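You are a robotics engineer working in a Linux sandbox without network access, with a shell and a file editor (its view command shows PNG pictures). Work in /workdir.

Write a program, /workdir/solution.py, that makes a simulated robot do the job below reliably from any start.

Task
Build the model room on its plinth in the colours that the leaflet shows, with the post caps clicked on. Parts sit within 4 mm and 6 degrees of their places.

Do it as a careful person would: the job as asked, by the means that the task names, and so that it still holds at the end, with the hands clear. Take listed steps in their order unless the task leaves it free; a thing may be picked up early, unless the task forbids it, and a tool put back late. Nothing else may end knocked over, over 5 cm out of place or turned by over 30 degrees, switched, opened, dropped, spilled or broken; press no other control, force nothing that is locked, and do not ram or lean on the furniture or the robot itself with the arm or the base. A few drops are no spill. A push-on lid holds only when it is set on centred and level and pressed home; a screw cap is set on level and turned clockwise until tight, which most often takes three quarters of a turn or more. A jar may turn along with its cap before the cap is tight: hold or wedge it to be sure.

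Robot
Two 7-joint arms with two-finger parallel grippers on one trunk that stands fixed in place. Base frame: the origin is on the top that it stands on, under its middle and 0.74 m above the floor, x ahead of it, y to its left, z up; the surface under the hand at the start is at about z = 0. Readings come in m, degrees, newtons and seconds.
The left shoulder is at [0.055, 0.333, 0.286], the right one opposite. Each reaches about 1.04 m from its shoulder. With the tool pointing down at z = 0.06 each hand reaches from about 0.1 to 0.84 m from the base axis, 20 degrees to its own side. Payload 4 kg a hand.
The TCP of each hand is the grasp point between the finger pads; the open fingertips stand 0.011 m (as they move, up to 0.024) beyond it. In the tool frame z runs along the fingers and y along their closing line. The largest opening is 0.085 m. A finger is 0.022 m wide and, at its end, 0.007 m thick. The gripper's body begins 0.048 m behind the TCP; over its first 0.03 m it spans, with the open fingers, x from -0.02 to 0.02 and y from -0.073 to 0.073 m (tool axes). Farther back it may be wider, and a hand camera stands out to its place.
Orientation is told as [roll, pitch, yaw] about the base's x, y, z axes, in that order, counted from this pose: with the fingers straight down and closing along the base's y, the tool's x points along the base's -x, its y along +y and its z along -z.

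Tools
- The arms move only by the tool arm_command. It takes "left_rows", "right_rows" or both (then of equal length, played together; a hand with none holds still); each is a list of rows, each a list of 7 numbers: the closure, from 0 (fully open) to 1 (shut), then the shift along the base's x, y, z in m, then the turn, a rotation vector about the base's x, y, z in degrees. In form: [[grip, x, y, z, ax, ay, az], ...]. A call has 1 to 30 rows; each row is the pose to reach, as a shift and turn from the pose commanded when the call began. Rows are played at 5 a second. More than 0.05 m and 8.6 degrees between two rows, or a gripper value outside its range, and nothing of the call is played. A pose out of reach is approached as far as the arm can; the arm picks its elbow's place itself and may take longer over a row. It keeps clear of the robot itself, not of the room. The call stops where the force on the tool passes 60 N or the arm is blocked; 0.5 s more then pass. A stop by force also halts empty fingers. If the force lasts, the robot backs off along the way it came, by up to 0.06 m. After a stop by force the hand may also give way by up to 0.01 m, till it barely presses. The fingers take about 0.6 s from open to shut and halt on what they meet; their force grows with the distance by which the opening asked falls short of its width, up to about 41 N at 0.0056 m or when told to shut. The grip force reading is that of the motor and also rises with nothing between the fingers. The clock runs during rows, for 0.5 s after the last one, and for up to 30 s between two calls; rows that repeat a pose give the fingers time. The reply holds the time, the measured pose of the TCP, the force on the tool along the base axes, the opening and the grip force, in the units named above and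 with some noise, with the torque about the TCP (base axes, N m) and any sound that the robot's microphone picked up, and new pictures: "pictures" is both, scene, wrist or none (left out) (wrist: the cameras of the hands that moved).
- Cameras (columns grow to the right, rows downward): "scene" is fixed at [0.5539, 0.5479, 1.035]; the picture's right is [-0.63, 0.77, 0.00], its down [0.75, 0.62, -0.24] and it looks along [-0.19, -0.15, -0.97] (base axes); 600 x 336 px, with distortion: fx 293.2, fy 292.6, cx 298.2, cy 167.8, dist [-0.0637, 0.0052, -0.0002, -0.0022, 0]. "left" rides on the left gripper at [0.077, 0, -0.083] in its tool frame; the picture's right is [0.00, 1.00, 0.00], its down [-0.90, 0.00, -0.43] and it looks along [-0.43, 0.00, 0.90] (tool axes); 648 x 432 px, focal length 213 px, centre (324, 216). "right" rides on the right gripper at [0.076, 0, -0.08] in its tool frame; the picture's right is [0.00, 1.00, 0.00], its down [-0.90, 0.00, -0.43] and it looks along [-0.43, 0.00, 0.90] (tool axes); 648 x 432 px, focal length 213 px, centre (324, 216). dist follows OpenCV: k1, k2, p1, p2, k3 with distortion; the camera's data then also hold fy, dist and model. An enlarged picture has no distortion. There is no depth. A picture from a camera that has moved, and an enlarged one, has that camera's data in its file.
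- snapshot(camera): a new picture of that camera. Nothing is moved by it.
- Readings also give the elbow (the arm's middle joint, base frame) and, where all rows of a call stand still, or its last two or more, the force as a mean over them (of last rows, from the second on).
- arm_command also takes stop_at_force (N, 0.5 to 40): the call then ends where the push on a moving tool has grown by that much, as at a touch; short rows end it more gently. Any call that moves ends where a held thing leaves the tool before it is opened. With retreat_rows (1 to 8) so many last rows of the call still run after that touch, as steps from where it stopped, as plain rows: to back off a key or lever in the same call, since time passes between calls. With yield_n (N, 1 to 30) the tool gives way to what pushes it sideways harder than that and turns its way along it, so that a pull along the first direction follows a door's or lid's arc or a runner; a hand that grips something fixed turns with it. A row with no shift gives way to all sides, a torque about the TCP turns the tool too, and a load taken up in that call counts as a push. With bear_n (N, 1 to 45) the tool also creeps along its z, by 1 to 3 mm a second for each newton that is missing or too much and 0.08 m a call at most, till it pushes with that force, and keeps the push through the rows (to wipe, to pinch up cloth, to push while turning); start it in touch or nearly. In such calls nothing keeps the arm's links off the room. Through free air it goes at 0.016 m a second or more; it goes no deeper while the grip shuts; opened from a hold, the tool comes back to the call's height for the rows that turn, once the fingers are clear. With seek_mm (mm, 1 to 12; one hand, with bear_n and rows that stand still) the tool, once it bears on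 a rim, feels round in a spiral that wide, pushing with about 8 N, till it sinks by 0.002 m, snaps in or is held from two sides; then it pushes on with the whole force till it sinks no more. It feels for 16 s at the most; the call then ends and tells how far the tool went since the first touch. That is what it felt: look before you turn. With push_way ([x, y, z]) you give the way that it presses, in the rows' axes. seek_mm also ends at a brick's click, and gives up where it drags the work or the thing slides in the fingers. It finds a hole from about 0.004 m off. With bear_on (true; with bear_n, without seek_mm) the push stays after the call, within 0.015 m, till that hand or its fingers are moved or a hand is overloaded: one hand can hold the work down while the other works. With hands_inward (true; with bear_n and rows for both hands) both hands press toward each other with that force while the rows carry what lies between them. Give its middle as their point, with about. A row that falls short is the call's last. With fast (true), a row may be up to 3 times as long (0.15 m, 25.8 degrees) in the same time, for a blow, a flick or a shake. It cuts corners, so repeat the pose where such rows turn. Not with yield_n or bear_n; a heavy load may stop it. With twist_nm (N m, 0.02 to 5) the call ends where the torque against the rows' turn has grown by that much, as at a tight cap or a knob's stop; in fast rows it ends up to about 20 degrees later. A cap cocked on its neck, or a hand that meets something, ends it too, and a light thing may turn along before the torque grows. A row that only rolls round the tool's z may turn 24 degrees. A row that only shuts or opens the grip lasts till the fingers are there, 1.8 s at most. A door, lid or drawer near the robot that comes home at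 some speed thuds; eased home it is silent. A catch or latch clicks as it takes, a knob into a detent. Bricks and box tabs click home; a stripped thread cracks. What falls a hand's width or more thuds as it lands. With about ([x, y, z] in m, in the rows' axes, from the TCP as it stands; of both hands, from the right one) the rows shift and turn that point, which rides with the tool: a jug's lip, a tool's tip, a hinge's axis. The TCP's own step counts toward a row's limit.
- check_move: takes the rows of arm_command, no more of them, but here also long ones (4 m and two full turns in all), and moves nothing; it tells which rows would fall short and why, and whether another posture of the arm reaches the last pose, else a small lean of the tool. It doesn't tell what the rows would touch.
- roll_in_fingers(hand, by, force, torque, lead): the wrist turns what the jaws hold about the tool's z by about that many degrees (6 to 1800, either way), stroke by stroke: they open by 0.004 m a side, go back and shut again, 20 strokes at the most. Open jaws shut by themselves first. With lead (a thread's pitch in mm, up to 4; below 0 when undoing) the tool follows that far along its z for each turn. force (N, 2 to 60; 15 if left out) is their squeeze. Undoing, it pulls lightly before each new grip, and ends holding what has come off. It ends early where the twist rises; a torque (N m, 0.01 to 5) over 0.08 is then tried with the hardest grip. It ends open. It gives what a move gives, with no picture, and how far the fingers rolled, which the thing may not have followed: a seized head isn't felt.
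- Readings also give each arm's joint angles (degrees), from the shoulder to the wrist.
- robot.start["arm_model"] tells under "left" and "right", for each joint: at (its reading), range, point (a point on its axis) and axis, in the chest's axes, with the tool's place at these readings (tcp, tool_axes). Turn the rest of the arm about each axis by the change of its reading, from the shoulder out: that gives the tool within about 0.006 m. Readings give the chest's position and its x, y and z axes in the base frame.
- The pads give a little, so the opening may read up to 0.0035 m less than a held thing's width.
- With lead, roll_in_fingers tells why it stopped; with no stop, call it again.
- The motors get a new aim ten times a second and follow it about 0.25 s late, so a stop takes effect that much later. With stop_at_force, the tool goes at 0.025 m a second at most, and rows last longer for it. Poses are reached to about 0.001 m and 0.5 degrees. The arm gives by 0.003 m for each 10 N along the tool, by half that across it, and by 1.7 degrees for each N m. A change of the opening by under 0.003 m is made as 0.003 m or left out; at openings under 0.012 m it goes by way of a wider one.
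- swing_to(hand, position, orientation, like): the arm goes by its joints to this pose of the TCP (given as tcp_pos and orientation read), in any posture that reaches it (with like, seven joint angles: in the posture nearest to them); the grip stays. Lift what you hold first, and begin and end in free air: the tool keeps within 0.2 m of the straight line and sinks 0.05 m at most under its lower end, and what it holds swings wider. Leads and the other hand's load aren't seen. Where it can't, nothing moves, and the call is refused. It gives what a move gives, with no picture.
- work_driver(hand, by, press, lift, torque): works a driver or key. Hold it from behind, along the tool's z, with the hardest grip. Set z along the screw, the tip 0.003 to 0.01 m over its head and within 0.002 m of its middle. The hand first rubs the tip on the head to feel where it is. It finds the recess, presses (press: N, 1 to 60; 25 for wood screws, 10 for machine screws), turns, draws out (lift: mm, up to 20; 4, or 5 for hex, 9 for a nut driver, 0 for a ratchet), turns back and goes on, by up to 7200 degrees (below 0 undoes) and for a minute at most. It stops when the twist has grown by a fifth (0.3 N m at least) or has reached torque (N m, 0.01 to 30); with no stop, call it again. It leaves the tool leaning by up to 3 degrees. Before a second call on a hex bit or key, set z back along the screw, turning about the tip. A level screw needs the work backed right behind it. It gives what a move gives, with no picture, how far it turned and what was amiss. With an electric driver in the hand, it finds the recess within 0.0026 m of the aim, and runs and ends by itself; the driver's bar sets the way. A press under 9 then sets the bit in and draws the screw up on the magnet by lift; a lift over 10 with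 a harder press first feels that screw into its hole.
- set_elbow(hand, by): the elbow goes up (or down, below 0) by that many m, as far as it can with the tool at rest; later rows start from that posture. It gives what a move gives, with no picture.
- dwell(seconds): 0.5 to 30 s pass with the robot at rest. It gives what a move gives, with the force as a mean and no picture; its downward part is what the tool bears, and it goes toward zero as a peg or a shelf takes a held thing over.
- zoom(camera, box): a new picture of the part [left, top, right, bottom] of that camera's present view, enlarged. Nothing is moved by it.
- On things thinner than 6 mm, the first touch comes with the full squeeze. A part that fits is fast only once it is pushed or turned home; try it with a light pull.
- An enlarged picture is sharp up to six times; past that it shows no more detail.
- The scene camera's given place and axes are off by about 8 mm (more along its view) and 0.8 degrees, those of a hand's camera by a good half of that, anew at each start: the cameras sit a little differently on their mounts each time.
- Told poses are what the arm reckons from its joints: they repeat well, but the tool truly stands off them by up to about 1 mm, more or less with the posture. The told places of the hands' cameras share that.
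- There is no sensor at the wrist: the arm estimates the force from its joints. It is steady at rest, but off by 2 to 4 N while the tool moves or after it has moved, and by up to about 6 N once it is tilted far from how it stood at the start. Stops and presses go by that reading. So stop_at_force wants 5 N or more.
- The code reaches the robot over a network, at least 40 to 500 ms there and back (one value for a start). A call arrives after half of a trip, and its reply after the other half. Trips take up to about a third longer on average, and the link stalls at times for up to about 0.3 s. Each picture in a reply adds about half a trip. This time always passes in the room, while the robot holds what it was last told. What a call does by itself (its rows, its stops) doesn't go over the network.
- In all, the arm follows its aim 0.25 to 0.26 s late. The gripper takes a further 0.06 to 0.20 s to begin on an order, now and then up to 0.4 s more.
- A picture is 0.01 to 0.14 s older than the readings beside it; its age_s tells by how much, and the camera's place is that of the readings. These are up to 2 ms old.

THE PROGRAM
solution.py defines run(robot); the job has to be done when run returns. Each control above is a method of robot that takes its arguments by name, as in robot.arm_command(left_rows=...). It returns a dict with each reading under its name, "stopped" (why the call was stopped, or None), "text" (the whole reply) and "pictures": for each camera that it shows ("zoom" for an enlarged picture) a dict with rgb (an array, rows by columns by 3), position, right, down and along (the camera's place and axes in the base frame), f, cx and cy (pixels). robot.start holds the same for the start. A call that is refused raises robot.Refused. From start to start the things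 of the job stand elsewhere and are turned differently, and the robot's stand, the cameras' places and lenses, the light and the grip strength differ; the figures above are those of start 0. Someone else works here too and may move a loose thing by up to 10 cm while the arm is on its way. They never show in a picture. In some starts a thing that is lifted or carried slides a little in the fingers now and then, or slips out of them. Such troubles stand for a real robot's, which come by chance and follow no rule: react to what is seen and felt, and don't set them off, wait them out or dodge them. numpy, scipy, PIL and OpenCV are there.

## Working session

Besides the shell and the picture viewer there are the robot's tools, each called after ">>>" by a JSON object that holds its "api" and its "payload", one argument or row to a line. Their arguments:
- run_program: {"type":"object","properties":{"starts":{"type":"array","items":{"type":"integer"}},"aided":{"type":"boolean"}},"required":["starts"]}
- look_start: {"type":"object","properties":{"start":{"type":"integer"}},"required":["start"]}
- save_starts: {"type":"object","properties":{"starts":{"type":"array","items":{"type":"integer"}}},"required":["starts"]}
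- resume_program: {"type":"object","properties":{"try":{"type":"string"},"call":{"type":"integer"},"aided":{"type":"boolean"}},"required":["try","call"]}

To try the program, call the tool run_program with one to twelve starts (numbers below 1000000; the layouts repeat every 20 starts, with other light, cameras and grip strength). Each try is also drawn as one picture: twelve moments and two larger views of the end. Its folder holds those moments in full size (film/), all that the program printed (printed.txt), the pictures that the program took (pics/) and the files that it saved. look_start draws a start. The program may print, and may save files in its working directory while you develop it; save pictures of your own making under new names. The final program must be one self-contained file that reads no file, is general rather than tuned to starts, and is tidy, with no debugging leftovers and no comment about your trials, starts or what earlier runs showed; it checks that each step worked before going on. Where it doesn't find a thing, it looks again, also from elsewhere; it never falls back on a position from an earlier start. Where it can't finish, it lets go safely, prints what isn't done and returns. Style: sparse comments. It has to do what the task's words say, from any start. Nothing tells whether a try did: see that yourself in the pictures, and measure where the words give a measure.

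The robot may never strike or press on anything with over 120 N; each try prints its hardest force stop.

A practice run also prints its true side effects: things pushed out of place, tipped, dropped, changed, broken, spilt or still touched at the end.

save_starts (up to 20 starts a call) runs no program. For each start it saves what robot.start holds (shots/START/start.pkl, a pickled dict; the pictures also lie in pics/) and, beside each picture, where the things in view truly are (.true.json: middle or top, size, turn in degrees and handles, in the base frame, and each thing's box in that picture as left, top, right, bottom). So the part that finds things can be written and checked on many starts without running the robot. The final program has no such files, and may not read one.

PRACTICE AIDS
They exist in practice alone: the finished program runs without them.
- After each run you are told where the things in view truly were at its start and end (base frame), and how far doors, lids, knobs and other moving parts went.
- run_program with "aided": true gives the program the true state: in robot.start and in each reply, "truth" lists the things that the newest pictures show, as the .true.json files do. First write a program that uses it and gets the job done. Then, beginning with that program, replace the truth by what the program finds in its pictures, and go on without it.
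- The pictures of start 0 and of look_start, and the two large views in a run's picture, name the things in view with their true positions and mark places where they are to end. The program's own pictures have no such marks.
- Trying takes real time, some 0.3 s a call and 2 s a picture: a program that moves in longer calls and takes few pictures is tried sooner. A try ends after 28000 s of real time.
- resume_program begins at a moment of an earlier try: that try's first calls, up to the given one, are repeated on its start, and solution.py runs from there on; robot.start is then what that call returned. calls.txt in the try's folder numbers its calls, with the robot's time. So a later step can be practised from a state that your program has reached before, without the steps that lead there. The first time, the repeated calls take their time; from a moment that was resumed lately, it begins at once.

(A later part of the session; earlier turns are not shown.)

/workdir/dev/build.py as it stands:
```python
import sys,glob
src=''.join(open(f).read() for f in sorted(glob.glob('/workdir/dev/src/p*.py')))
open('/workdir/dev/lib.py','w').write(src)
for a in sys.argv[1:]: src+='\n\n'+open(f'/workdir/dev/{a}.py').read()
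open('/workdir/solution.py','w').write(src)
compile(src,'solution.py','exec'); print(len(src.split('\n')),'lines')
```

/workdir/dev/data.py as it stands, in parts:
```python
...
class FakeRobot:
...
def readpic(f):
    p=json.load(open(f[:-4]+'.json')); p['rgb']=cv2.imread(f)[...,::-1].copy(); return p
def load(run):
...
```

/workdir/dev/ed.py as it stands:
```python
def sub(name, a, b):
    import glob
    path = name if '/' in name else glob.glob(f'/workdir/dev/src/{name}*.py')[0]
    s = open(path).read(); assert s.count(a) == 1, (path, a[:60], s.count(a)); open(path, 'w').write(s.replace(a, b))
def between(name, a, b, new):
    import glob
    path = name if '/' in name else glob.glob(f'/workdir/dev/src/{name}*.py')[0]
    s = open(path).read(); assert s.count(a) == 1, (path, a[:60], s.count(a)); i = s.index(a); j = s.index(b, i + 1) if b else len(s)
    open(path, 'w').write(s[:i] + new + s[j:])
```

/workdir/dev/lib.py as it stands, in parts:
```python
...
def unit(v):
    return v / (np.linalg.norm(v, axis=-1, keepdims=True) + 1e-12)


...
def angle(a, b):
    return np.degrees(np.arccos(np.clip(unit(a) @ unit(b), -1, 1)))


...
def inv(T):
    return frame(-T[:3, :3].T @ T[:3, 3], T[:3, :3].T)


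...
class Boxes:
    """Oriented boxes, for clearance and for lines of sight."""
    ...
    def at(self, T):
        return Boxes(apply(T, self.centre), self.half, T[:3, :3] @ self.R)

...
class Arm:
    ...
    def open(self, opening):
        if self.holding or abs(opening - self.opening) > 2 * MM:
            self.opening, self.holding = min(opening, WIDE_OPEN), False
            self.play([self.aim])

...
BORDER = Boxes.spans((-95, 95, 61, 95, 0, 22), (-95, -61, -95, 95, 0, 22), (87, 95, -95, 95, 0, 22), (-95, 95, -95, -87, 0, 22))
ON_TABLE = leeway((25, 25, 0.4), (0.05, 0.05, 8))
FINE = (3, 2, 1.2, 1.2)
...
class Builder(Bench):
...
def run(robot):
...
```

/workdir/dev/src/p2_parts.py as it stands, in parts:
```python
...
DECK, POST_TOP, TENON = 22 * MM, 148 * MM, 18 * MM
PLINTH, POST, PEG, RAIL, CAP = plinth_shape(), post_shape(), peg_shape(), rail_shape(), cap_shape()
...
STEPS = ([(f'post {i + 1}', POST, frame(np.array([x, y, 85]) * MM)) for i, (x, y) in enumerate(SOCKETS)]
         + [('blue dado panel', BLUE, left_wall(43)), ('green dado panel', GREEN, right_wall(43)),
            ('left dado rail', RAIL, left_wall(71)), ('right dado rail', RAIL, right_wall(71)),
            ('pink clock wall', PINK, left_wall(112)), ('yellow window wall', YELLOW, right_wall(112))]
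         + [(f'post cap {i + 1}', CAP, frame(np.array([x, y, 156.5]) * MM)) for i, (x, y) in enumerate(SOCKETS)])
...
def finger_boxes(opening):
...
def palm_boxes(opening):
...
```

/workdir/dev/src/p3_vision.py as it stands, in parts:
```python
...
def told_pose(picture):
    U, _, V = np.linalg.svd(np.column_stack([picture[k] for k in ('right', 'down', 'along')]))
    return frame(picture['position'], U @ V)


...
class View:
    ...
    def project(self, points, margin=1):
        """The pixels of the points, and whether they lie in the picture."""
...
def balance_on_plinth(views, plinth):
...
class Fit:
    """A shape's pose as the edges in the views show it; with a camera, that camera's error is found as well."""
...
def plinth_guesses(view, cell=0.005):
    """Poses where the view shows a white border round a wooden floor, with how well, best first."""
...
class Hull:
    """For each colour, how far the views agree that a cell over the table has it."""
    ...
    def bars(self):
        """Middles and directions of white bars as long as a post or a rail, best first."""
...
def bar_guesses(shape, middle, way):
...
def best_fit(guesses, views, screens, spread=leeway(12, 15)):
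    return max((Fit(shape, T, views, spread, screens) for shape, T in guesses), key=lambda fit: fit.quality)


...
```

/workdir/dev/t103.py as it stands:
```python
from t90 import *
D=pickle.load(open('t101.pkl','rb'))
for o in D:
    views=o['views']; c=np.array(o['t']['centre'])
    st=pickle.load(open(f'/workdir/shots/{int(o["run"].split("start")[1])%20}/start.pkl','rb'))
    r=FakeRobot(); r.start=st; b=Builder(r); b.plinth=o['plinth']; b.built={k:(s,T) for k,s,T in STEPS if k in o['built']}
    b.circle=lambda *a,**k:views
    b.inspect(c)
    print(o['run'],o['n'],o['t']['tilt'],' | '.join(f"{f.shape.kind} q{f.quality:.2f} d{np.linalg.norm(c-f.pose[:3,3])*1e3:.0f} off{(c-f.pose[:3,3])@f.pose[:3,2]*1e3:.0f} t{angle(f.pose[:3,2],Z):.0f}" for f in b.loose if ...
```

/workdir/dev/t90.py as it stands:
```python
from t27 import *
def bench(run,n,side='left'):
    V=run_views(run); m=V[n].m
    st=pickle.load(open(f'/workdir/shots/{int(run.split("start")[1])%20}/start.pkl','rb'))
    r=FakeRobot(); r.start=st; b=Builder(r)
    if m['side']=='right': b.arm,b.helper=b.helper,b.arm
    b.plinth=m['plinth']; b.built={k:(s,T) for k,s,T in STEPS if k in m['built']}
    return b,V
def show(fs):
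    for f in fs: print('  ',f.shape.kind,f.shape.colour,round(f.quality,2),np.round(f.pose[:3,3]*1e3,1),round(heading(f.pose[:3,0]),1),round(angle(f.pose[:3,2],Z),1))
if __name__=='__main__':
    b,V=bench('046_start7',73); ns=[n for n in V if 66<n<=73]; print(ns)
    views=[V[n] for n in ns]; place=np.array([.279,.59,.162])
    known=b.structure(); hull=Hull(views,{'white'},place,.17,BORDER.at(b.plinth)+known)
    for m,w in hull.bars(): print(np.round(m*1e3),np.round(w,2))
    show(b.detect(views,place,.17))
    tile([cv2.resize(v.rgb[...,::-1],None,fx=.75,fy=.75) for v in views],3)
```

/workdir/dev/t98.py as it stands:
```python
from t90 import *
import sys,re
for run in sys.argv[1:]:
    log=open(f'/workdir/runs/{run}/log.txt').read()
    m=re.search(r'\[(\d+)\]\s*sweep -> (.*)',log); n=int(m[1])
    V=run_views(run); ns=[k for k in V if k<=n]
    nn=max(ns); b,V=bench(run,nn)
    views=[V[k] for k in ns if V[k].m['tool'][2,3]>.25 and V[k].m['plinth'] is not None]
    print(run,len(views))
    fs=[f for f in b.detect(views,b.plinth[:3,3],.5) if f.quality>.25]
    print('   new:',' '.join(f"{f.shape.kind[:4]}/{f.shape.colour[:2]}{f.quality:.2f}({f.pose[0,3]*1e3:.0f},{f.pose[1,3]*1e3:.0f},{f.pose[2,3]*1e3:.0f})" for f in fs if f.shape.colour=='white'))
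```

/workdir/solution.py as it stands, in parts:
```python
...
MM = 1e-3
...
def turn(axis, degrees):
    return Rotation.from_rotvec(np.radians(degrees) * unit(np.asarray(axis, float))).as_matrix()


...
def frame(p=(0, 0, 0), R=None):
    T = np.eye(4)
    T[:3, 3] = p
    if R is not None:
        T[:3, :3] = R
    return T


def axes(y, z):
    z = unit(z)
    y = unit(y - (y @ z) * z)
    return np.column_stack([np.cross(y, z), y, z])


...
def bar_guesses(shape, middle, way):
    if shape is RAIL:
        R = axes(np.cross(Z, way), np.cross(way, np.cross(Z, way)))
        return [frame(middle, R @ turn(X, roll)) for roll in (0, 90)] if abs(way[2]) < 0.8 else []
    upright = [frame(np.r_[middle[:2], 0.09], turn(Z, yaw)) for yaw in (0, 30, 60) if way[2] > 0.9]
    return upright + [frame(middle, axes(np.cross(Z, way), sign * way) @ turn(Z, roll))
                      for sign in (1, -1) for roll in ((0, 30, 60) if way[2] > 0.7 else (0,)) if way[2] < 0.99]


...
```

```bash
cd /workdir/dev
cat > t104.py <<'E'
from t90 import *
D=pickle.load(open('t101.pkl','rb'))
for o in D:
    if (o['run'][4:],o['n']) not in [('start303',116),('start310',70),('start10',110),('start10',119),('start334',176),('start342',108),('start370',121),('start370',150),('start370',172),('start370',178)]: continue
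    views=o['views']; c=np.array(o['t']['centre']); P=o['plinth']
    known=sum((s.boxes.at(P@T) for nm,s,T in STEPS if nm in o['built']),Boxes())
    hull=Hull(views,{'white'},c,.17,BORDER.at(P)+known)
    print(o['run'],o['n'],o['t']['tilt'],'insight',[bool(v.project(c[None])[1][0]) for v in views])
    for m,w in hull.bars():
        d=m-c
        if np.linalg.norm(d)<.05:
            side=unit(np.cross(Z,w))
            print('    along%.0f side%.0f up%.0f tilt%.0f'%(d@w*1e3,d@side*1e3,d[2]*1e3,angle(w,Z)),' '.join('%.2f'%best_fit([(POST,T) for T in bar_guesses(POST,m+off,w)],views,known+PLINTH.boxes.at(P)).quality for off in (0*Z,-.008*Z,-.008*Z+.006*side,-.008*Z-.006*side,.012*w-.008*Z,-.012*w-.008*Z)))
E
timeout 570 python3 t104.py
```

```text
040_start303 116 90 insight [True, True, True]
    along12 side-10 up3 tilt80 0.60 1.25 1.25 0.42 0.68 1.25
    along25 side-8 up19 tilt60 0.25 0.12 0.30 0.15 0.20 0.36
    along-3 side-12 up23 tilt50 0.40 0.41 0.41 0.09 0.40 0.32
040_start310 70 107 insight [True, True, True]
    along-22 side-8 up0 tilt60 0.17 0.34 0.53 0.26 0.24 0.34
    along-2 side-1 up28 tilt60 0.31 0.57 0.56 0.21 0.65 0.43
    along-33 side-1 up-28 tilt90 0.44 0.42 0.20 0.33 0.56 0.35
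046_start10 110 27 insight [True, True, True]
    along-19 side6 up-17 tilt10 0.44 0.42 0.37 0.40 0.46 0.44
    along-17 side-12 up-21 tilt20 0.33 0.33 0.38 0.37 0.37 0.38
046_start10 119 27 insight [True, True, True]
    along-19 side6 up-17 tilt10 0.45 0.41 0.39 0.45 0.46 0.43
    along34 side-11 up31 tilt10 0.45 0.45 0.44 0.40 0.45 0.43
    along2 side24 up11 tilt20 0.44 0.44 0.35 0.34 0.41 0.33
049_start334 176 90 insight [True, True, True]
    along11 side-8 up11 tilt90 0.80 0.85 1.15 0.31 0.57 0.82
    along-0 side10 up-1 tilt80 0.36 0.52 0.22 1.15 0.46 0.39
049_start342 108 90 insight [True, True, True]
    along11 side8 up11 tilt90 0.37 0.41 0.19 1.16 0.59 0.37
    along-4 side-11 up-1 tilt80 0.25 0.13 1.17 0.25 0.25 0.25
049_start370 121 101 insight [True, True, True]
    along-14 side10 up-1 tilt90 0.42 0.43 0.28 1.18 0.42 0.29
049_start370 150 87 insight [True, True, True]
    along30 side-34 up-4 tilt90 0.48 0.48 0.48 0.24 0.46 0.37
    along5 side4 up-24 tilt90 0.49 0.40 0.50 0.12 0.40 0.42
    along-6 side-13 up-8 tilt80 0.54 0.34 0.34 0.26 0.31 0.31
    along17 side-29 up20 tilt50 0.21 0.25 0.24 0.22 0.21 0.25
049_start370 172 84 insight [True, True, True]
    along-46 side18 up-3 tilt90 0.29 0.30 0.29 0.14 0.30 0.16
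    along20 side11 up21 tilt30 0.26 0.28 0.24 0.28 0.25 0.29
    along11 side21 up25 tilt20 0.35 0.28 0.17 0.32 0.34 0.26
    along23 side-21 up17 tilt40 0.33 0.32 0.32 0.31 0.31 0.35
    along33 side-2 up33 tilt40 0.19 0.32 0.19 0.31 0.26 0.34
049_start370 178 84 insight [True, True, True]
    along38 side-18 up-7 tilt90 0.28 0.32 0.09 0.28 0.10 0.37
    along17 side0 up25 tilt30 0.34 0.34 0.37 0.32 0.14 0.34
    along10 side8 up29 tilt30 0.41 0.34 0.27 0.34 0.56 0.27
    along-5 side2 up5 tilt80 0.57 0.57 0.17 0.56 0.56 0.46
```

```bash
cd /workdir/dev && python3 - <<'E'
from ed import *
sub('p3','''    return upright + [frame(middle, axes(np.cross(Z, way), sign * way) @ turn(Z, roll))
                      for sign in (1, -1) for roll in ((0, 30, 60) if way[2] > 0.7 else (0,)) if way[2] < 0.99]
''','''    side = unit(np.cross(Z, way))
    if way[2] > 0.7:
        starts = [(middle, roll) for roll in (0, 30, 60) if way[2] < 0.99]
    else:  # the bar may be only one of the ridges beside the groove
        starts = [(middle, 0)] + [(middle + (aside * side - 8 * Z) * MM, 0) for aside in (-6, 6)]
    return upright + [frame(p, axes(side, sign * way) @ turn(Z, roll)) for p, roll in starts for sign in (1, -1)]
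''')
E
cd .. && python3 dev/build.py && cp -r dev/src dev/src_050 && cp solution.py dev/sol_050_clean.py && cd dev && (timeout 280 python3 t103.py & timeout 280 python3 t98.py 046_start1 049_start335 049_start370; wait); python3 -m pyflakes ../solution.py 2>&1 | head; grep -c "_say\|STRESS\|open(" ../solution.py; grep -n "open(" ../solution.py | grep -v "arm.open\|helper.open\|def open"
```

```text
2250 lines
040_start303 116 90 post q1.19 d6 off-6 t90
040_start303 142 90 post q1.14 d6 off-6 t90
040_start310 70 107 post q0.56 d19 off0 t124
040_start310 177 90 post q1.15 d5 off-5 t90
046_start10 79 27 post q1.08 d5 off-5 t27
046_start10 110 27 
046_start10 119 27 
046_start8 303 16 post q0.76 d10 off-9 t15
046_start8 319 16 post q1.10 d5 off-5 t16
046_start8 330 16 post q1.09 d5 off-5 t16
049_start334 114 90 post q1.18 d6 off-6 t90
049_start334 159 90 post q1.17 d6 off-6 t90
049_start334 176 90 post q1.16 d6 off-6 t90
049_start342 89 90 post q1.12 d6 off-6 t90
049_start342 108 90 post q1.16 d6 off-6 t90
046_start1 7
   new: rail/wh0.57(45,158,12) rail/wh0.51(264,853,28) post/wh0.46(30,139,0) rail/wh0.39(290,14,31) rail/wh0.27(580,116,23) post/wh0.27(13,133,11)
049_start335 7
   new: rail/wh0.99(439,590,16) post/wh0.98(280,535,91) rail/wh0.97(394,590,16) post/wh0.76(280,589,86) post/wh0.63(282,643,92) rail/wh0.46(-13,-117,98) rail/wh0.41(126,734,32) rail/wh0.39(-76,-146,65) rail/wh0.33(185,-102,27) rail/wh0.32(-104,546,12) post/wh0.31(147,718,41) rail/wh0.30(109,388,164) post/wh0.30(157,716,55)
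049_start370 7
   new: rail/wh0.94(542,-112,15) post/wh0.87(381,-56,90) rail/wh0.84(497,-110,16) post/wh0.83(381,-110,90) post/wh0.83(381,-164,89) rail/wh0.51(-65,-78,28) rail/wh0.46(262,24,39) post/wh0.41(-22,-192,95) rail/wh0.40(98,-813,123) rail/wh0.39(61,-143,115) rail/wh0.37(104,149,140) rail/wh0.35(229,34,30) rail/wh0.31(39,-835,104) rail/wh0.28(257,51,51)
049_start370 50 101 post q1.04 d4 off-4 t101 | post q0.60 d11 off-9 t90
049_start370 103 101 post q1.18 d4 off-4 t100
049_start370 115 87 rail q0.57 d18 off-2 t90 | post q0.82 d7 off-6 t87
049_start370 121 101 post q1.18 d4 off-4 t100
049_start370 150 87 post q0.69 d12 off5 t90 | rail q0.70 d13 off6 t0
049_start370 166 84 post q0.89 d6 off-5 t85
049_start370 172 84 
049_start370 178 84 rail q0.72 d6 off-5 t0
python3.13: No module named pyflakes
9
```

>>> {"api": "run_program", "payload": {
  "starts": [338,343,344,345,346,347,348,349,351,352,381,390],
  "aided": false
}}

```text
start 338: the program ran to its end; ended at 1281 s after 545 calls; force stops 0; side effects: none; picture: runs/050_start338/film.png
truly, at the start (base frame, m): model plinth middle [0.231, 0.378, 0.011], turned 96.0 degrees; grooved post middle [0.28, 0.536, 0.085], turned 90.0 degrees; grooved post middle [0.28, 0.59, 0.085], turned 90.0 degrees; grooved post middle [0.28, 0.644, 0.085], turned 90.0 degrees; green dado panel middle [0.38, 0.076, 0.029], turned 64.0 degrees; blue dado panel middle [0.419, 0.057, 0.029], turned 64.0 degrees; dado rail middle [0.439, 0.496, 0.007], turned 3.0 degrees; dado rail middle [0.426, 0.675, 0.014], turned -148.0 degrees; yellow window wall middle [0.261, 0.134, 0.042], turned 64.0 degrees; pink clock wall middle [0.34, 0.095, 0.042], turned 64.0 degrees; post cap middle [0.236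, 0.517, 0.009], turned -178.0 degrees; post cap middle [0.473, 0.536, 0.012], turned -2.0 degrees; post cap middle [0.34, 0.515, 0.017], turned -138.0 degrees; grey window wall middle [0.301, 0.115, 0.042], turned 64.0 degrees; folded teal t-shirt middle [0.12, 0.725, 0.031], turned 91.0 degrees; roller sleeve middle [0.125, 0.925, 0.051], turned 90.0 degrees
truly, at the end (base frame, m): model plinth middle [0.375, 0.376, 0.011], turned 96.0 degrees; grooved post middle [0.311, 0.297, 0.08], turned -84.0 degrees; grooved post middle [0.454, 0.312, 0.08], turned -174.0 degrees; grooved post middle [0.296, 0.441, 0.08], turned 95.0 degrees; green dado panel middle [0.303, 0.37, 0.043], turned 96.0 degrees; blue dado panel middle [0.383, 0.305, 0.043], turned -174.0 degrees; dado rail middle [0.303, 0.368, 0.071], turned 96.0 degrees; dado rail middle [0.383, 0.304, 0.071], turned -174.0 degrees; yellow window wall middle [0.304, 0.369, 0.112], turned -84.0 degrees; pink clock wall middle [0.383, 0.305, 0.112], turned -174.0 degrees; post cap middle [0.454, 0.312, 0.157], turned 158.0 degrees; post cap middle [0.296, 0.441, 0.157], turned -85.0 degrees; post cap middle [0.311, 0.297, 0.157], turned 123.0 degrees; dose collar middle [0.23, -0.255, 0.007], turned 90.0 degrees; grey window wall middle [0.301, 0.115, 0.042], turned 64.0 degrees; plunger knob middle [0.227, -0.18, 0.013], turned 90.0 degrees
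The model room is built.

start 343: the program ran to its end; ended at 1002 s after 473 calls; force stops 0; side effects: none; picture: runs/050_start343/film.png
truly, at the start (base frame, m): model plinth middle [0.355, 0.353, 0.011], turned 29.0 degrees; grooved post middle [0.28, 0.536, 0.085], turned 90.0 degrees; grooved post middle [0.28, 0.59, 0.085], turned 90.0 degrees; grooved post middle [0.28, 0.644, 0.085], turned 90.0 degrees; green dado panel middle [0.4, 0.077, 0.029], turned 105.0 degrees; blue dado panel middle [0.442, 0.088, 0.029], turned 105.0 degrees; dado rail middle [0.395, 0.59, 0.015], turned 90.0 degrees; dado rail middle [0.44, 0.59, 0.015], turned 90.0 degrees; yellow window wall middle [0.273, 0.042, 0.042], turned 105.0 degrees; pink clock wall middle [0.358, 0.065, 0.042], turned 105.0 degrees; post cap middle [0.34, 0.534, 0.017], turned 90.0 degrees; post cap middle [0.354, 0.58, 0.017], turned 71.0 degrees; post cap middle [0.357, 0.629, 0.017], turned -132.0 degrees; grey window wall middle [0.315, 0.054, 0.042], turned 105.0 degrees; wall panel rack middle [0.358, 0.065, 0.01], turned 105.0 degrees; post rack middle [0.355, 0.59, 0.014], turned 90.0 degrees
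truly, at the end (base frame, m): model plinth middle [0.373, 0.353, 0.011], turned 29.0 degrees; grooved post middle [0.346, 0.255, 0.08], turned 29.0 degrees; grooved post middle [0.401, 0.451, 0.08], turned 29.0 degrees; grooved post middle [0.275, 0.38, 0.08], turned 30.0 degrees; green dado panel middle [0.337, 0.415, 0.043], turned -151.0 degrees; blue dado panel middle [0.31, 0.318, 0.043], turned 119.0 degrees; dado rail middle [0.311, 0.318, 0.071], turned -61.0 degrees; dado rail middle [0.338, 0.415, 0.071], turned 29.0 degrees; yellow window wall middle [0.337, 0.416, 0.112], turned -151.0 degrees; pink clock wall middle [0.31, 0.317, 0.112], turned 119.0 degrees; post cap middle [0.275, 0.38, 0.157], turned 86.0 degrees; post cap middle [0.346, 0.255, 0.157], turned -5.0 degrees; post cap middle [0.401, 0.451, 0.157], turned -147.0 degrees; dose collar middle [0.23, -0.255, 0.007], turned 90.0 degrees; plunger knob middle [0.227, -0.18, 0.013], turned 90.0 degrees; barrel cap middle [0.16, -0.22, 0.009], turned 90.0 degrees
green dado panel: the part slipped out of the fingers
The model room is built.

start 344: the program ran to its end; ended at 4426 s after 1882 calls; force stops 0; side effects: none; picture: runs/050_start344/film.png
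truly, at the start (base frame, m): model plinth middle [0.366, 0.36, 0.011], turned -138.0 degrees; grooved post middle [0.28, 0.536, 0.085], turned 90.0 degrees; grooved post middle [0.28, 0.59, 0.085], turned 90.0 degrees; grooved post middle [0.28, 0.644, 0.085], turned 90.0 degrees; green dado panel middle [0.403, 0.077, 0.029], turned 85.0 degrees; blue dado panel middle [0.447, 0.073, 0.029], turned 85.0 degrees; dado rail middle [0.395, 0.59, 0.015], turned 90.0 degrees; dado rail middle [0.44, 0.59, 0.015], turned 90.0 degrees; yellow window wall middle [0.272, 0.088, 0.042], turned 85.0 degrees; pink clock wall middle [0.359, 0.08, 0.042], turned 85.0 degrees; post cap middle [0.34, 0.534, 0.017], turned 90.0 degrees; post cap middle [0.34, 0.59, 0.017], turned 90.0 degrees; post cap middle [0.34, 0.646, 0.017], turned 90.0 degrees; grey window wall middle [0.316, 0.084, 0.042], turned 85.0 degrees; wall panel rack middle [0.359, 0.08, 0.01], turned 85.0 degrees; pump barrel middle [0.19, -0.1, 0.048], turned 90.0 degrees
truly, at the end (base frame, m): model plinth middle [0.366, 0.36, 0.011], turned -138.0 degrees; grooved post middle [0.361, 0.258, 0.08], turned -138.0 degrees; grooved post middle [0.372, 0.462, 0.08], turned -138.0 degrees; grooved post middle [0.468, 0.355, 0.08], turned -48.0 degrees; green dado panel middle [0.363, 0.36, 0.025], turned -137.0 degrees; blue dado panel middle [0.42, 0.409, 0.043], turned 132.0 degrees; dado rail middle [0.395, 0.59, 0.015], turned 90.0 degrees; dado rail middle [0.44, 0.59, 0.015], turned 90.0 degrees; yellow window wall middle [0.272, 0.088, 0.042], turned 85.0 degrees; pink clock wall middle [0.359, 0.08, 0.042], turned 85.0 degrees; post cap middle [0.34, 0.534, 0.017], turned 90.0 degrees; post cap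 middle [0.34, 0.59, 0.017], turned 90.0 degrees; post cap middle [0.34, 0.646, 0.017], turned 90.0 degrees; dose collar middle [0.23, -0.255, 0.007], turned 90.0 degrees; plunger knob middle [0.227, -0.18, 0.013], turned 90.0 degrees; barrel cap middle [0.16, -0.22, 0.009], turned 90.0 degrees
green dado panel: the part slipped out of the fingers
green dado panel: no green dado was found
green dado panel: no green dado was found
green dado panel: no green dado was found
green dado panel: no green dado was found
green dado panel: no green dado was found
green dado panel: no green dado was found
green dado panel: no green dado was found
green dado panel: no green dado was found
green dado panel: no green dado was found
green dado panel: no green dado was found
green dado panel: no green dado was found
green dado panel: no green dado was found
green dado panel: no green dado was found
green dado panel: no green dado was found
green dado panel: no green dado was found
Not done: green dado panel, left dado rail, right dado rail, pink clock wall, yellow window wall, post cap 1, post cap 2, post cap 3

start 345: the program ran to its end; ended at 1062 s after 479 calls; force stops 0; side effects: none; picture: runs/050_start345/film.png
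truly, at the start (base frame, m): model plinth middle [0.307, 0.333, 0.011], turned -178.0 degrees; grooved post middle [0.283, 0.544, 0.085], turned 85.0 degrees; grooved post middle [0.288, 0.598, 0.085], turned 85.0 degrees; grooved post middle [0.292, 0.652, 0.085], turned 85.0 degrees; green dado panel middle [0.365, 0.119, 0.029], turned 122.0 degrees; blue dado panel middle [0.403, 0.142, 0.029], turned 122.0 degrees; dado rail middle [0.402, 0.589, 0.015], turned 85.0 degrees; dado rail middle [0.447, 0.585, 0.015], turned 85.0 degrees; yellow window wall middle [0.253, 0.05, 0.042], turned 122.0 degrees; pink clock wall middle [0.328, 0.096, 0.042], turned 122.0 degrees; post cap middle [0.343, 0.537, 0.017], turned 85.0 degrees; post cap middle [0.348, 0.593, 0.017], turned 85.0 degrees; post cap middle [0.352, 0.649, 0.017], turned 85.0 degrees; grey window wall middle [0.29, 0.073, 0.042], turned 122.0 degrees; wall panel rack middle [0.328, 0.096, 0.01], turned 122.0 degrees; post rack middle [0.363, 0.592, 0.014], turned 85.0 degrees
truly, at the end (base frame, m): model plinth middle [0.34, 0.316, 0.011], turned -178.0 degrees; grooved post middle [0.415, 0.246, 0.08], turned -88.0 degrees; grooved post middle [0.41, 0.39, 0.08], turned 2.0 degrees; grooved post middle [0.271, 0.241, 0.08], turned 2.0 degrees; green dado panel middle [0.343, 0.243, 0.043], turned -178.0 degrees; blue dado panel middle [0.413, 0.318, 0.043], turned -88.0 degrees; dado rail middle [0.412, 0.319, 0.071], turned -88.0 degrees; dado rail middle [0.343, 0.243, 0.071], turned 2.0 degrees; yellow window wall middle [0.344, 0.243, 0.112], turned -178.0 degrees; pink clock wall middle [0.412, 0.319, 0.112], turned -88.0 degrees; post cap middle [0.415, 0.246, 0.157], turned 133.0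 degrees; post cap middle [0.41, 0.39, 0.157], turned -46.0 degrees; post cap middle [0.271, 0.241, 0.157], turned 136.0 degrees; dose collar middle [0.23, -0.255, 0.007], turned 90.0 degrees; plunger knob middle [0.227, -0.18, 0.013], turned 90.0 degrees; grey window wall middle [0.291, 0.074, 0.042], turned 122.0 degrees
right dado rail: the rail had to be slid clear first
The model room is built.

start 346: the program ran to its end; ended at 864 s after 470 calls; force stops 0; side effects: none; picture: runs/050_start346/film.png
truly, at the start (base frame, m): model plinth middle [0.322, 0.36, 0.011], turned 155.0 degrees; grooved post middle [0.293, 0.552, 0.085], turned 83.0 degrees; grooved post middle [0.3, 0.605, 0.085], turned 83.0 degrees; grooved post middle [0.307, 0.659, 0.085], turned 83.0 degrees; green dado panel middle [0.401, 0.108, 0.029], turned 109.0 degrees; blue dado panel middle [0.442, 0.122, 0.029], turned 109.0 degrees; dado rail middle [0.42, 0.635, 0.015], turned 83.0 degrees; dado rail middle [0.459, 0.585, 0.015], turned 83.0 degrees; yellow window wall middle [0.276, 0.065, 0.042], turned 109.0 degrees; pink clock wall middle [0.359, 0.094, 0.042], turned 109.0 degrees; post cap middle [0.378, 0.602, 0.017], turned 83.0 degrees; post cap middle [0.404, 0.536, 0.017], turned -43.0 degrees; post cap middle [0.367, 0.653, 0.017], turned 83.0 degrees; folded teal t-shirt middle [0.12, 0.725, 0.031], turned 91.0 degrees; roller sleeve middle [0.125, 0.925, 0.051], turned 90.0 degrees; folded teal t-shirt middle [0.11, 0.721, 0.01], turned 89.0 degrees
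truly, at the end (base frame, m): model plinth middle [0.376, 0.344, 0.011], turned 155.0 degrees; grooved post middle [0.41, 0.248, 0.08], turned 64.0 degrees; grooved post middle [0.472, 0.378, 0.08], turned 65.0 degrees; grooved post middle [0.28, 0.31, 0.08], turned -25.0 degrees; green dado panel middle [0.346, 0.279, 0.043], turned 155.0 degrees; blue dado panel middle [0.441, 0.313, 0.043], turned -115.0 degrees; dado rail middle [0.441, 0.313, 0.071], turned -115.0 degrees; dado rail middle [0.345, 0.279, 0.071], turned -25.0 degrees; yellow window wall middle [0.346, 0.279, 0.112], turned 155.0 degrees; pink clock wall middle [0.441, 0.313, 0.112], turned 65.0 degrees; post cap middle [0.472, 0.378, 0.157], turned -2.0 degrees; post cap middle [0.41, 0.248, 0.157], turned 157.0 degrees; post cap middle [0.28, 0.31, 0.157], turned 87.0 degrees; dose collar middle [0.23, -0.255, 0.007], turned 90.0 degrees; plunger knob middle [0.227, -0.18, 0.013], turned 90.0 degrees; grey window wall middle [0.317, 0.079, 0.042], turned 109.0 degrees
The model room is built.

start 347: the program ran to its end; ended at 898 s after 451 calls; force stops 0; side effects: none; picture: runs/050_start347/film.png
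truly, at the start (base frame, m): model plinth middle [0.365, 0.381, 0.011], turned 86.0 degrees; grooved post middle [0.28, 0.536, 0.085], turned 90.0 degrees; grooved post middle [0.28, 0.59, 0.085], turned 90.0 degrees; grooved post middle [0.28, 0.644, 0.085], turned 90.0 degrees; green dado panel middle [0.413, 0.134, 0.029], turned 84.0 degrees; blue dado panel middle [0.457, 0.129, 0.029], turned 84.0 degrees; dado rail middle [0.395, 0.59, 0.015], turned 90.0 degrees; dado rail middle [0.44, 0.59, 0.015], turned 90.0 degrees; yellow window wall middle [0.282, 0.147, 0.042], turned 84.0 degrees; pink clock wall middle [0.37, 0.138, 0.042], turned 84.0 degrees; post cap middle [0.34, 0.534, 0.017], turned 90.0 degrees; post cap middle [0.331, 0.605, 0.017], turned -87.0 degrees; post cap middle [0.348, 0.659, 0.017], turned 4.0 degrees; grey window wall middle [0.326, 0.143, 0.042], turned 84.0 degrees; wall panel rack middle [0.37, 0.138, 0.01], turned 84.0 degrees; folded teal t-shirt middle [0.12, 0.725, 0.031], turned 91.0 degrees
truly, at the end (base frame, m): model plinth middle [0.365, 0.381, 0.011], turned 86.0 degrees; grooved post middle [0.433, 0.305, 0.08], turned -94.0 degrees; grooved post middle [0.298, 0.458, 0.08], turned -94.0 degrees; grooved post middle [0.289, 0.314, 0.08], turned -3.0 degrees; green dado panel middle [0.293, 0.386, 0.043], turned 87.0 degrees; blue dado panel middle [0.361, 0.309, 0.043], turned 177.0 degrees; dado rail middle [0.361, 0.309, 0.071], turned -4.0 degrees; dado rail middle [0.294, 0.386, 0.071], turned 86.0 degrees; yellow window wall middle [0.294, 0.386, 0.112], turned -94.0 degrees; pink clock wall middle [0.361, 0.309, 0.112], turned 176.0 degrees; post cap middle [0.289, 0.314, 0.157], turned 162.0 degrees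; post cap middle [0.433, 0.305, 0.157], turned -89.0 degrees; post cap middle [0.298, 0.458, 0.157], turned -104.0 degrees; grey window wall middle [0.326, 0.143, 0.042], turned 84.0 degrees; dose collar middle [0.23, -0.255, 0.007], turned 90.0 degrees; plunger knob middle [0.227, -0.18, 0.013], turned 90.0 degrees
The model room is built.

start 348: the program ran to its end; ended at 917 s after 460 calls; force stops 0; side effects: none; picture: runs/050_start348/film.png
truly, at the start (base frame, m): model plinth middle [0.345, 0.358, 0.011], turned -119.0 degrees; grooved post middle [0.28, 0.536, 0.085], turned 90.0 degrees; grooved post middle [0.28, 0.59, 0.085], turned 90.0 degrees; grooved post middle [0.28, 0.644, 0.085], turned 90.0 degrees; green dado panel middle [0.377, 0.083, 0.029], turned 99.0 degrees; blue dado panel middle [0.42, 0.09, 0.029], turned 99.0 degrees; dado rail middle [0.395, 0.59, 0.015], turned 90.0 degrees; dado rail middle [0.44, 0.59, 0.015], turned 90.0 degrees; yellow window wall middle [0.246, 0.061, 0.042], turned 99.0 degrees; pink clock wall middle [0.333, 0.075, 0.042], turned 99.0 degrees; post cap middle [0.354, 0.55, 0.017], turned -11.0 degrees; post cap middle [0.335, 0.684, 0.009], turned -44.0 degrees; grey window wall middle [0.29, 0.068, 0.042], turned 99.0 degrees; folded teal t-shirt middle [0.12, 0.725, 0.031], turned 91.0 degrees; roller sleeve middle [0.125, 0.925, 0.051], turned 90.0 degrees; wall panel rack middle [0.333, 0.075, 0.01], turned 99.0 degrees
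truly, at the end (base frame, m): model plinth middle [0.345, 0.358, 0.011], turned -119.0 degrees; grooved post middle [0.317, 0.456, 0.08], turned 151.0 degrees; grooved post middle [0.373, 0.26, 0.08], turned 61.0 degrees; grooved post middle [0.443, 0.386, 0.08], turned -29.0 degrees; green dado panel middle [0.408, 0.323, 0.043], turned 61.0 degrees; blue dado panel middle [0.38, 0.42, 0.043], turned 151.0 degrees; dado rail middle [0.38, 0.42, 0.071], turned -29.0 degrees; dado rail middle [0.408, 0.323, 0.071], turned 61.0 degrees; yellow window wall middle [0.408, 0.323, 0.112], turned -119.0 degrees; pink clock wall middle [0.381, 0.421, 0.112], turned 151.0 degrees; post cap middle [0.373, 0.26, 0.157], turned 35.0 degrees; post cap middle [0.443, 0.386, 0.157], turned 106.0 degrees; post cap middle [0.318, 0.456, 0.158], turned -163.0 degrees; dose collar middle [0.23, -0.255, 0.007], turned 90.0 degrees; plunger knob middle [0.227, -0.18, 0.013], turned 90.0 degrees; barrel cap middle [0.16, -0.22, 0.009], turned 90.0 degrees
The model room is built.

start 349: the program ran to its end; ended at 1022 s after 489 calls; force stops 0; side effects: none; picture: runs/050_start349/film.png
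truly, at the start (base frame, m): model plinth middle [0.328, 0.334, 0.011], turned 167.0 degrees; grooved post middle [0.28, 0.536, 0.085], turned 90.0 degrees; grooved post middle [0.28, 0.59, 0.085], turned 90.0 degrees; grooved post middle [0.28, 0.644, 0.085], turned 90.0 degrees; green dado panel middle [0.405, 0.056, 0.029], turned 80.0 degrees; blue dado panel middle [0.449, 0.048, 0.029], turned 80.0 degrees; dado rail middle [0.395, 0.59, 0.015], turned 90.0 degrees; dado rail middle [0.44, 0.59, 0.015], turned 90.0 degrees; yellow window wall middle [0.275, 0.079, 0.042], turned 80.0 degrees; pink clock wall middle [0.362, 0.064, 0.042], turned 80.0 degrees; post cap middle [0.331, 0.716, 0.009], turned -48.0 degrees; post cap middle [0.389, 0.741, 0.009], turned -179.0 degrees; post cap middle [0.351, 0.625, 0.017], turned 14.0 degrees; grey window wall middle [0.319, 0.072, 0.042], turned 80.0 degrees; wall panel rack middle [0.362, 0.064, 0.01], turned 80.0 degrees; post rack middle [0.355, 0.59, 0.014], turned 90.0 degrees
truly, at the end (base frame, m): model plinth middle [0.365, 0.319, 0.011], turned 167.0 degrees; grooved post middle [0.279, 0.266, 0.08], turned 77.0 degrees; grooved post middle [0.419, 0.233, 0.08], turned -103.0 degrees; grooved post middle [0.452, 0.373, 0.08], turned -13.0 degrees; green dado panel middle [0.349, 0.249, 0.043], turned -13.0 degrees; blue dado panel middle [0.435, 0.303, 0.043], turned -103.0 degrees; dado rail middle [0.349, 0.249, 0.071], turned -13.0 degrees; dado rail middle [0.436, 0.303, 0.071], turned 77.0 degrees; yellow window wall middle [0.349, 0.249, 0.112], turned 167.0 degrees; pink clock wall middle [0.435, 0.303, 0.112], turned -103.0 degrees; post cap middle [0.279, 0.266, 0.157], turned -136.0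 degrees; post cap middle [0.452, 0.373, 0.157], turned 138.0 degrees; post cap middle [0.419, 0.233, 0.157], turned 48.0 degrees; dose collar middle [0.23, -0.255, 0.007], turned 90.0 degrees; plunger knob middle [0.227, -0.18, 0.013], turned 90.0 degrees; grey window wall middle [0.319, 0.072, 0.042], turned 80.0 degrees
post cap 1: the cap is not where it was
The model room is built.

start 351: the program ran to its end; ended at 994 s after 478 calls; force stops 0; side effects: none; picture: runs/050_start351/film.png
truly, at the start (base frame, m): model plinth middle [0.396, 0.329, 0.011], turned -79.0 degrees; grooved post middle [0.28, 0.536, 0.085], turned 90.0 degrees; grooved post middle [0.28, 0.59, 0.085], turned 90.0 degrees; grooved post middle [0.28, 0.644, 0.085], turned 90.0 degrees; green dado panel middle [0.377, 0.072, 0.029], turned 86.0 degrees; blue dado panel middle [0.421, 0.069, 0.029], turned 86.0 degrees; dado rail middle [0.395, 0.59, 0.015], turned 90.0 degrees; dado rail middle [0.478, 0.523, 0.006], turned -94.0 degrees; yellow window wall middle [0.245, 0.081, 0.042], turned 86.0 degrees; pink clock wall middle [0.333, 0.075, 0.042], turned 86.0 degrees; post cap middle [0.237, 0.554, 0.011], turned 82.0 degrees; post cap middle [0.316, 0.593, 0.017], turned 90.0 degrees; post cap middle [0.35, 0.549, 0.017], turned 145.0 degrees; post rack middle [0.355, 0.59, 0.014], turned 90.0 degrees; grey window wall middle [0.289, 0.078, 0.042], turned 86.0 degrees; wall panel rack middle [0.333, 0.075, 0.01], turned 86.0 degrees
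truly, at the end (base frame, m): model plinth middle [0.396, 0.329, 0.011], turned -79.0 degrees; grooved post middle [0.453, 0.413, 0.08], turned 11.0 degrees; grooved post middle [0.481, 0.272, 0.08], turned -79.0 degrees; grooved post middle [0.312, 0.386, 0.08], turned -169.0 degrees; green dado panel middle [0.467, 0.342, 0.043], turned -79.0 degrees; blue dado panel middle [0.383, 0.4, 0.043], turned -169.0 degrees; dado rail middle [0.467, 0.342, 0.071], turned -79.0 degrees; dado rail middle [0.383, 0.399, 0.071], turned -169.0 degrees; yellow window wall middle [0.467, 0.342, 0.112], turned -79.0 degrees; pink clock wall middle [0.383, 0.4, 0.112], turned -169.0 degrees; post cap middle [0.312, 0.386, 0.157], turned 92.0 degrees; post cap middle [0.481, 0.272, 0.157], turned -169.0 degrees; post cap middle [0.453, 0.413, 0.157], turned 94.0 degrees; dose collar middle [0.23, -0.255, 0.007], turned 90.0 degrees; plunger knob middle [0.227, -0.18, 0.013], turned 90.0 degrees; grey window wall middle [0.289, 0.078, 0.042], turned 86.0 degrees
The model room is built.

start 352: the program ran to its end; ended at 903 s after 484 calls; force stops 0; side effects: none; picture: runs/050_start352/film.png
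truly, at the start (base frame, m): model plinth middle [0.33, 0.376, 0.011], turned 90.0 degrees; grooved post middle [0.28, 0.536, 0.085], turned 90.0 degrees; grooved post middle [0.28, 0.59, 0.085], turned 90.0 degrees; grooved post middle [0.28, 0.644, 0.085], turned 90.0 degrees; green dado panel middle [0.362, 0.08, 0.029], turned 58.0 degrees; blue dado panel middle [0.399, 0.057, 0.029], turned 58.0 degrees; dado rail middle [0.395, 0.59, 0.015], turned 90.0 degrees; dado rail middle [0.458, 0.514, 0.015], turned 83.0 degrees; yellow window wall middle [0.249, 0.149, 0.042], turned 58.0 degrees; pink clock wall middle [0.324, 0.103, 0.042], turned 58.0 degrees; post cap middle [0.34, 0.534, 0.017], turned 90.0 degrees; post cap middle [0.34, 0.59, 0.017], turned 90.0 degrees; post cap middle [0.237, 0.57, 0.009], turned 110.0 degrees; post rack middle [0.355, 0.59, 0.014], turned 90.0 degrees; grey window wall middle [0.287, 0.126, 0.042], turned 58.0 degrees; wall panel rack middle [0.324, 0.103, 0.01], turned 58.0 degrees
truly, at the end (base frame, m): model plinth middle [0.379, 0.315, 0.011], turned 87.0 degrees; grooved post middle [0.303, 0.247, 0.08], turned 177.0 degrees; grooved post middle [0.311, 0.391, 0.08], turned -93.0 degrees; grooved post middle [0.447, 0.239, 0.08], turned -3.0 degrees; green dado panel middle [0.307, 0.319, 0.043], turned -93.0 degrees; blue dado panel middle [0.375, 0.243, 0.043], turned 177.0 degrees; dado rail middle [0.375, 0.243, 0.071], turned -3.0 degrees; dado rail middle [0.307, 0.319, 0.071], turned -93.0 degrees; yellow window wall middle [0.307, 0.319, 0.112], turned 87.0 degrees; pink clock wall middle [0.374, 0.243, 0.112], turned 177.0 degrees; post cap middle [0.311, 0.391, 0.157], turned 12.0 degrees; post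 cap middle [0.303, 0.247, 0.157], turned -153.0 degrees; post cap middle [0.447, 0.239, 0.157], turned 107.0 degrees; dose collar middle [0.23, -0.255, 0.007], turned 90.0 degrees; grey window wall middle [0.287, 0.126, 0.042], turned 58.0 degrees; plunger knob middle [0.227, -0.18, 0.013], turned 90.0 degrees
The model room is built.

start 381: the program ran to its end; ended at 1020 s after 497 calls; force stops 0; side effects: none; picture: runs/050_start381/film.png
truly, at the start (base frame, m): model plinth middle [0.246, 0.408, 0.011], turned -180.0 degrees; grooved post middle [0.17, 0.214, 0.085], turned -90.0 degrees; grooved post middle [0.17, 0.16, 0.085], turned -90.0 degrees; grooved post middle [0.17, 0.106, 0.085], turned -90.0 degrees; green dado panel middle [0.031, 0.638, 0.029], turned -86.0 degrees; blue dado panel middle [-0.013, 0.635, 0.029], turned -86.0 degrees; dado rail middle [0.055, 0.16, 0.015], turned -90.0 degrees; dado rail middle [0.01, 0.16, 0.015], turned -90.0 degrees; yellow window wall middle [0.162, 0.647, 0.042], turned -86.0 degrees; pink clock wall middle [0.075, 0.641, 0.042], turned -86.0 degrees; post cap middle [0.11, 0.216, 0.017], turned -90.0 degrees; post cap middle [0.126, 0.15, 0.017], turned -70.0 degrees; post cap middle [0.096, 0.072, 0.013], turned 15.0 degrees; teal t-shirt middle [0.383, 0.599, 0.032], its own corners (two of the hem, then the upper outer ends) [[0.304, 0.595, 0.001], [0.376, 0.603, 0.001], [0.432, 0.501, 0.001], [0.328, 0.676, 0.001]], the middle of its top edge [0.467, 0.577, 0.005], 20% lying open; folded teal t-shirt middle [0.33, 0.025, 0.031], turned -89.0 degrees; folded teal t-shirt middle [0.34, 0.029, 0.01], turned -91.0 degrees
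truly, at the end (base frame, m): model plinth middle [0.354, 0.376, 0.011], turned 178.0 degrees; grooved post middle [0.423, 0.301, 0.08], turned -92.0 degrees; grooved post middle [0.429, 0.445, 0.08], turned -92.0 degrees; grooved post middle [0.279, 0.307, 0.08], turned -2.0 degrees; green dado panel middle [0.351, 0.304, 0.043], turned 178.0 degrees; blue dado panel middle [0.426, 0.373, 0.043], turned 87.0 degrees; dado rail middle [0.426, 0.372, 0.071], turned -93.0 degrees; dado rail middle [0.351, 0.304, 0.071], turned -3.0 degrees; yellow window wall middle [0.351, 0.304, 0.112], turned 178.0 degrees; pink clock wall middle [0.426, 0.373, 0.112], turned 88.0 degrees; post cap middle [0.279, 0.307, 0.157], turned -47.0 degrees; post cap middle [0.423, 0.301, 0.157], turned 2.0 degrees; post cap middle [0.429, 0.445, 0.157], turned -133.0 degrees; roller frame middle [0.362, -0.39, 0.093], turned 0.0 degrees; roller sleeve middle [0.325, -0.175, 0.051], turned -90.0 degrees; flanged roller hub middle [0.305, -0.29, 0.009], turned -90.0 degrees
The model room is built.

start 390: the program ran to its end; ended at 1062 s after 504 calls; force stops 0; side effects: none; picture: runs/050_start390/film.png
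truly, at the start (base frame, m): model plinth middle [0.394, -0.337, 0.011], turned -18.0 degrees; grooved post middle [0.38, -0.164, 0.085], turned 90.0 degrees; grooved post middle [0.38, -0.11, 0.085], turned 90.0 degrees; grooved post middle [0.38, -0.056, 0.085], turned 90.0 degrees; green dado panel middle [0.514, -0.578, 0.029], turned 101.0 degrees; blue dado panel middle [0.557, -0.57, 0.029], turned 101.0 degrees; dado rail middle [0.495, -0.11, 0.015], turned 90.0 degrees; dado rail middle [0.54, -0.11, 0.015], turned 90.0 degrees; yellow window wall middle [0.385, -0.602, 0.042], turned 101.0 degrees; pink clock wall middle [0.471, -0.586, 0.042], turned 101.0 degrees; post cap middle [0.422, -0.169, 0.017], turned 162.0 degrees; post cap middle [0.455, -0.113, 0.017], turned -31.0 degrees; post cap middle [0.425, -0.054, 0.017], turned -50.0 degrees; grey window wall middle [0.428, -0.594, 0.042], turned 101.0 degrees; wall panel rack middle [0.471, -0.586, 0.01], turned 101.0 degrees; post rack middle [0.455, -0.11, 0.014], turned 90.0 degrees
truly, at the end (base frame, m): model plinth middle [0.394, -0.337, 0.011], turned -18.0 degrees; grooved post middle [0.303, -0.384, 0.08], turned -108.0 degrees; grooved post middle [0.347, -0.247, 0.08], turned 72.0 degrees; grooved post middle [0.484, -0.291, 0.08], turned -108.0 degrees; green dado panel middle [0.416, -0.269, 0.043], turned 162.0 degrees; blue dado panel middle [0.325, -0.316, 0.043], turned -108.0 degrees; dado rail middle [0.416, -0.269, 0.071], turned -18.0 degrees; dado rail middle [0.325, -0.316, 0.071], turned -108.0 degrees; yellow window wall middle [0.416, -0.269, 0.112], turned 162.0 degrees; pink clock wall middle [0.325, -0.315, 0.112], turned -108.0 degrees; post cap middle [0.484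, -0.291, 0.157], turned -38.0 degrees; post cap middle [0.303, -0.384, 0.157], turned 27.0 degrees; post cap middle [0.347, -0.247, 0.157], turned 21.0 degrees; roller cage middle [0.315, 0.27, 0.024], turned 90.0 degrees; roller sleeve middle [0.225, 0.225, 0.051], turned 90.0 degrees; roller frame middle [0.188, 0.44, 0.093], turned 180.0 degrees
post cap 2: the part slipped out of the fingers
The model room is built.
```

```bash
cd /workdir
awk 'NR>=1 && NR<=3' runs/050_start344/calls.txt | cut -c1-200; grep -n "left the tool" runs/050_start344/calls.txt | cut -c1-200; ls runs/050_start344/pics | grep png | sed -n 1,110p | tr '\n' ' '
```

```text
1 8.6 s arm_command
2 12.1 s arm_command
3 12.3 s snapshot
000_left.png 000_right.png 000_scene.png 004_left.png 007_zoom.png 009_zoom.png 012_zoom.png 014_zoom.png 018_left.png 020_left.png 023_left.png 025_left.png 027_left.png 030_left.png 032_left.png 036_zoom.png 039_zoom.png 041_zoom.png 044_zoom.png 052_zoom.png 053_zoom.png 057_zoom.png 058_zoom.png 066_zoom.png 069_zoom.png 071_zoom.png 073_zoom.png 076_zoom.png 078_zoom.png 081_zoom.png 088_zoom.png 089_zoom.png 093_zoom.png 094_zoom.png 1001_zoom.png 1003_left.png 1005_left.png 1007_left.png 1009_left.png 1011_left.png 1013_left.png 1015_left.png 101_zoom.png 1020_left.png 1022_left.png 1024_left.png 1026_left.png 1028_left.png 1030_left.png 1032_left.png 1034_left.png 1036_left.png 1038_left.png 103_zoom.png 1040_zoom.png 1042_zoom.png 1044_zoom.png 1046_zoom.png 1048_zoom.png 1050_zoom.png 1052_left.png 1055_left.png 1057_left.png 1059_left.png 1061_left.png 1063_left.png 1066_zoom.png 1068_zoom.png 106_zoom.png 1071_zoom.png 1073_zoom.png 1075_zoom.png 1077_zoom.png 1079_left.png 1081_left.png 1083_left.png 1085_left.png 1087_left.png 1089_left.png 108_zoom.png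 1091_left.png 1093_left.png 1095_left.png 1097_left.png 1099_left.png 1102_zoom.png 1104_zoom.png 1106_zoom.png 1108_zoom.png 110_zoom.png 1111_zoom.png 1113_zoom.png 1115_left.png 1117_left.png 1119_left.png 1121_left.png 1123_left.png 1125_left.png 1127_left.png 112_zoom.png 1133_zoom.png 1135_zoom.png 1137_zoom.png 1139_left.png 1141_left.png 1143_left.png 1145_left.png 1147_left.png 1149_left.png 1151_left.png 
```

```bash
cd /workdir/dev && cat > clean.py <<'E'
from t90 import *
import os
def clean_bench(run,side='left'):
    """Builder + list of (file number, View) for a run without hooks; camera calibrated as set_up does."""
    d=f'/workdir/runs/{run}'
    st=pickle.load(open(f'/workdir/shots/{int(run.split("start")[1])%20}/start.pkl','rb'))
    r=FakeRobot(); r.start=st; b=Builder(r)
    if side=='right': b.arm,b.helper=b.helper,b.arm
    fs=sorted((f for f in glob.glob(d+'/pics/*.png') if '/000_' not in f),key=lambda f:int(f.split('/')[-1].split('_')[0]))
    cam=b.arm.camera
    def view(i,w=.085):
        p=readpic(fs[i]); tool=told_pose(p)@inv(cam.mount)
        v=View(p,cam,(finger_boxes(w)+palm_boxes(w)).at(tool)); v.tool=tool; return v
    k=next(i for i,f in enumerate(fs) if 'zoom' in f)
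    g=plinth_guesses(view(k-1))[0][1]; vs=[view(i) for i in range(k,k+4)]
    balance_on_plinth(vs,g); fit=Fit(PLINTH,g,vs,ON_TABLE,reach=(16,12,9,7,5)+FINE,camera=cam)
    b.plinth=Fit(PLINTH,fit.pose,vs+[view(i) for i in range(k+4,k+11)],ON_TABLE,reach=FINE,camera=cam).pose
    return b,fs,view
E
cat > t105.py <<'E'
from clean import *
b,fs,view=clean_bench('050_start344')
for i in range(48,85):
    p=json.load(open(fs[i][:-4]+'.json')); tool=told_pose(p)@inv(b.arm.camera.mount)
    print(i,fs[i].split('/')[-1][:-4],np.round(tool[:3,3]*1e3).astype(int).tolist(),end=' | ')
E
python3 t105.py
```

```text
48 148_zoom [447, 72, 86] | 49 155_zoom [384, 379, 217] | 50 156_zoom [384, 379, 217] | 51 171_zoom [367, 359, 205] | 52 173_zoom [367, 359, 205] | 53 175_zoom [367, 359, 205] | 54 184_zoom [403, 76, 204] | 55 186_zoom [404, 77, 204] | 56 188_zoom [404, 76, 205] | 57 192_zoom [403, 76, 85] | 58 202_zoom [384, 338, 205] | 59 205_zoom [384, 338, 204] | 60 207_zoom [384, 338, 205] | 61 209_left [195, -87, 260] | 62 211_left [239, 79, 259] | 63 213_left [410, 66, 260] | 64 215_left [350, 227, 260] | 65 217_left [497, 314, 259] | 66 220_left [357, 412, 260] | 67 222_left [427, 568, 260] | 68 224_left [256, 567, 260] | 69 226_left [225, 735, 260] | 70 228_left [84, 636, 260] | 71 232_zoom [360, 80, 275] | 72 234_zoom [360, 80, 275] | 73 236_zoom [360, 80, 275] | 74 238_zoom [272, 87, 275] | 75 240_zoom [272, 87, 275] | 76 242_zoom [274, 87, 275] | 77 245_left [297, 134, 260] | 78 247_left [505, 154, 260] | 79 249_left [367, 311, 260] | 80 251_left [523, 448, 260] | 81 253_left [320, 495, 260] | 82 255_left [364, 698, 260] | 83 258_zoom [272, 87, 205] | 84 260_zoom [273, 87, 204] | 
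```

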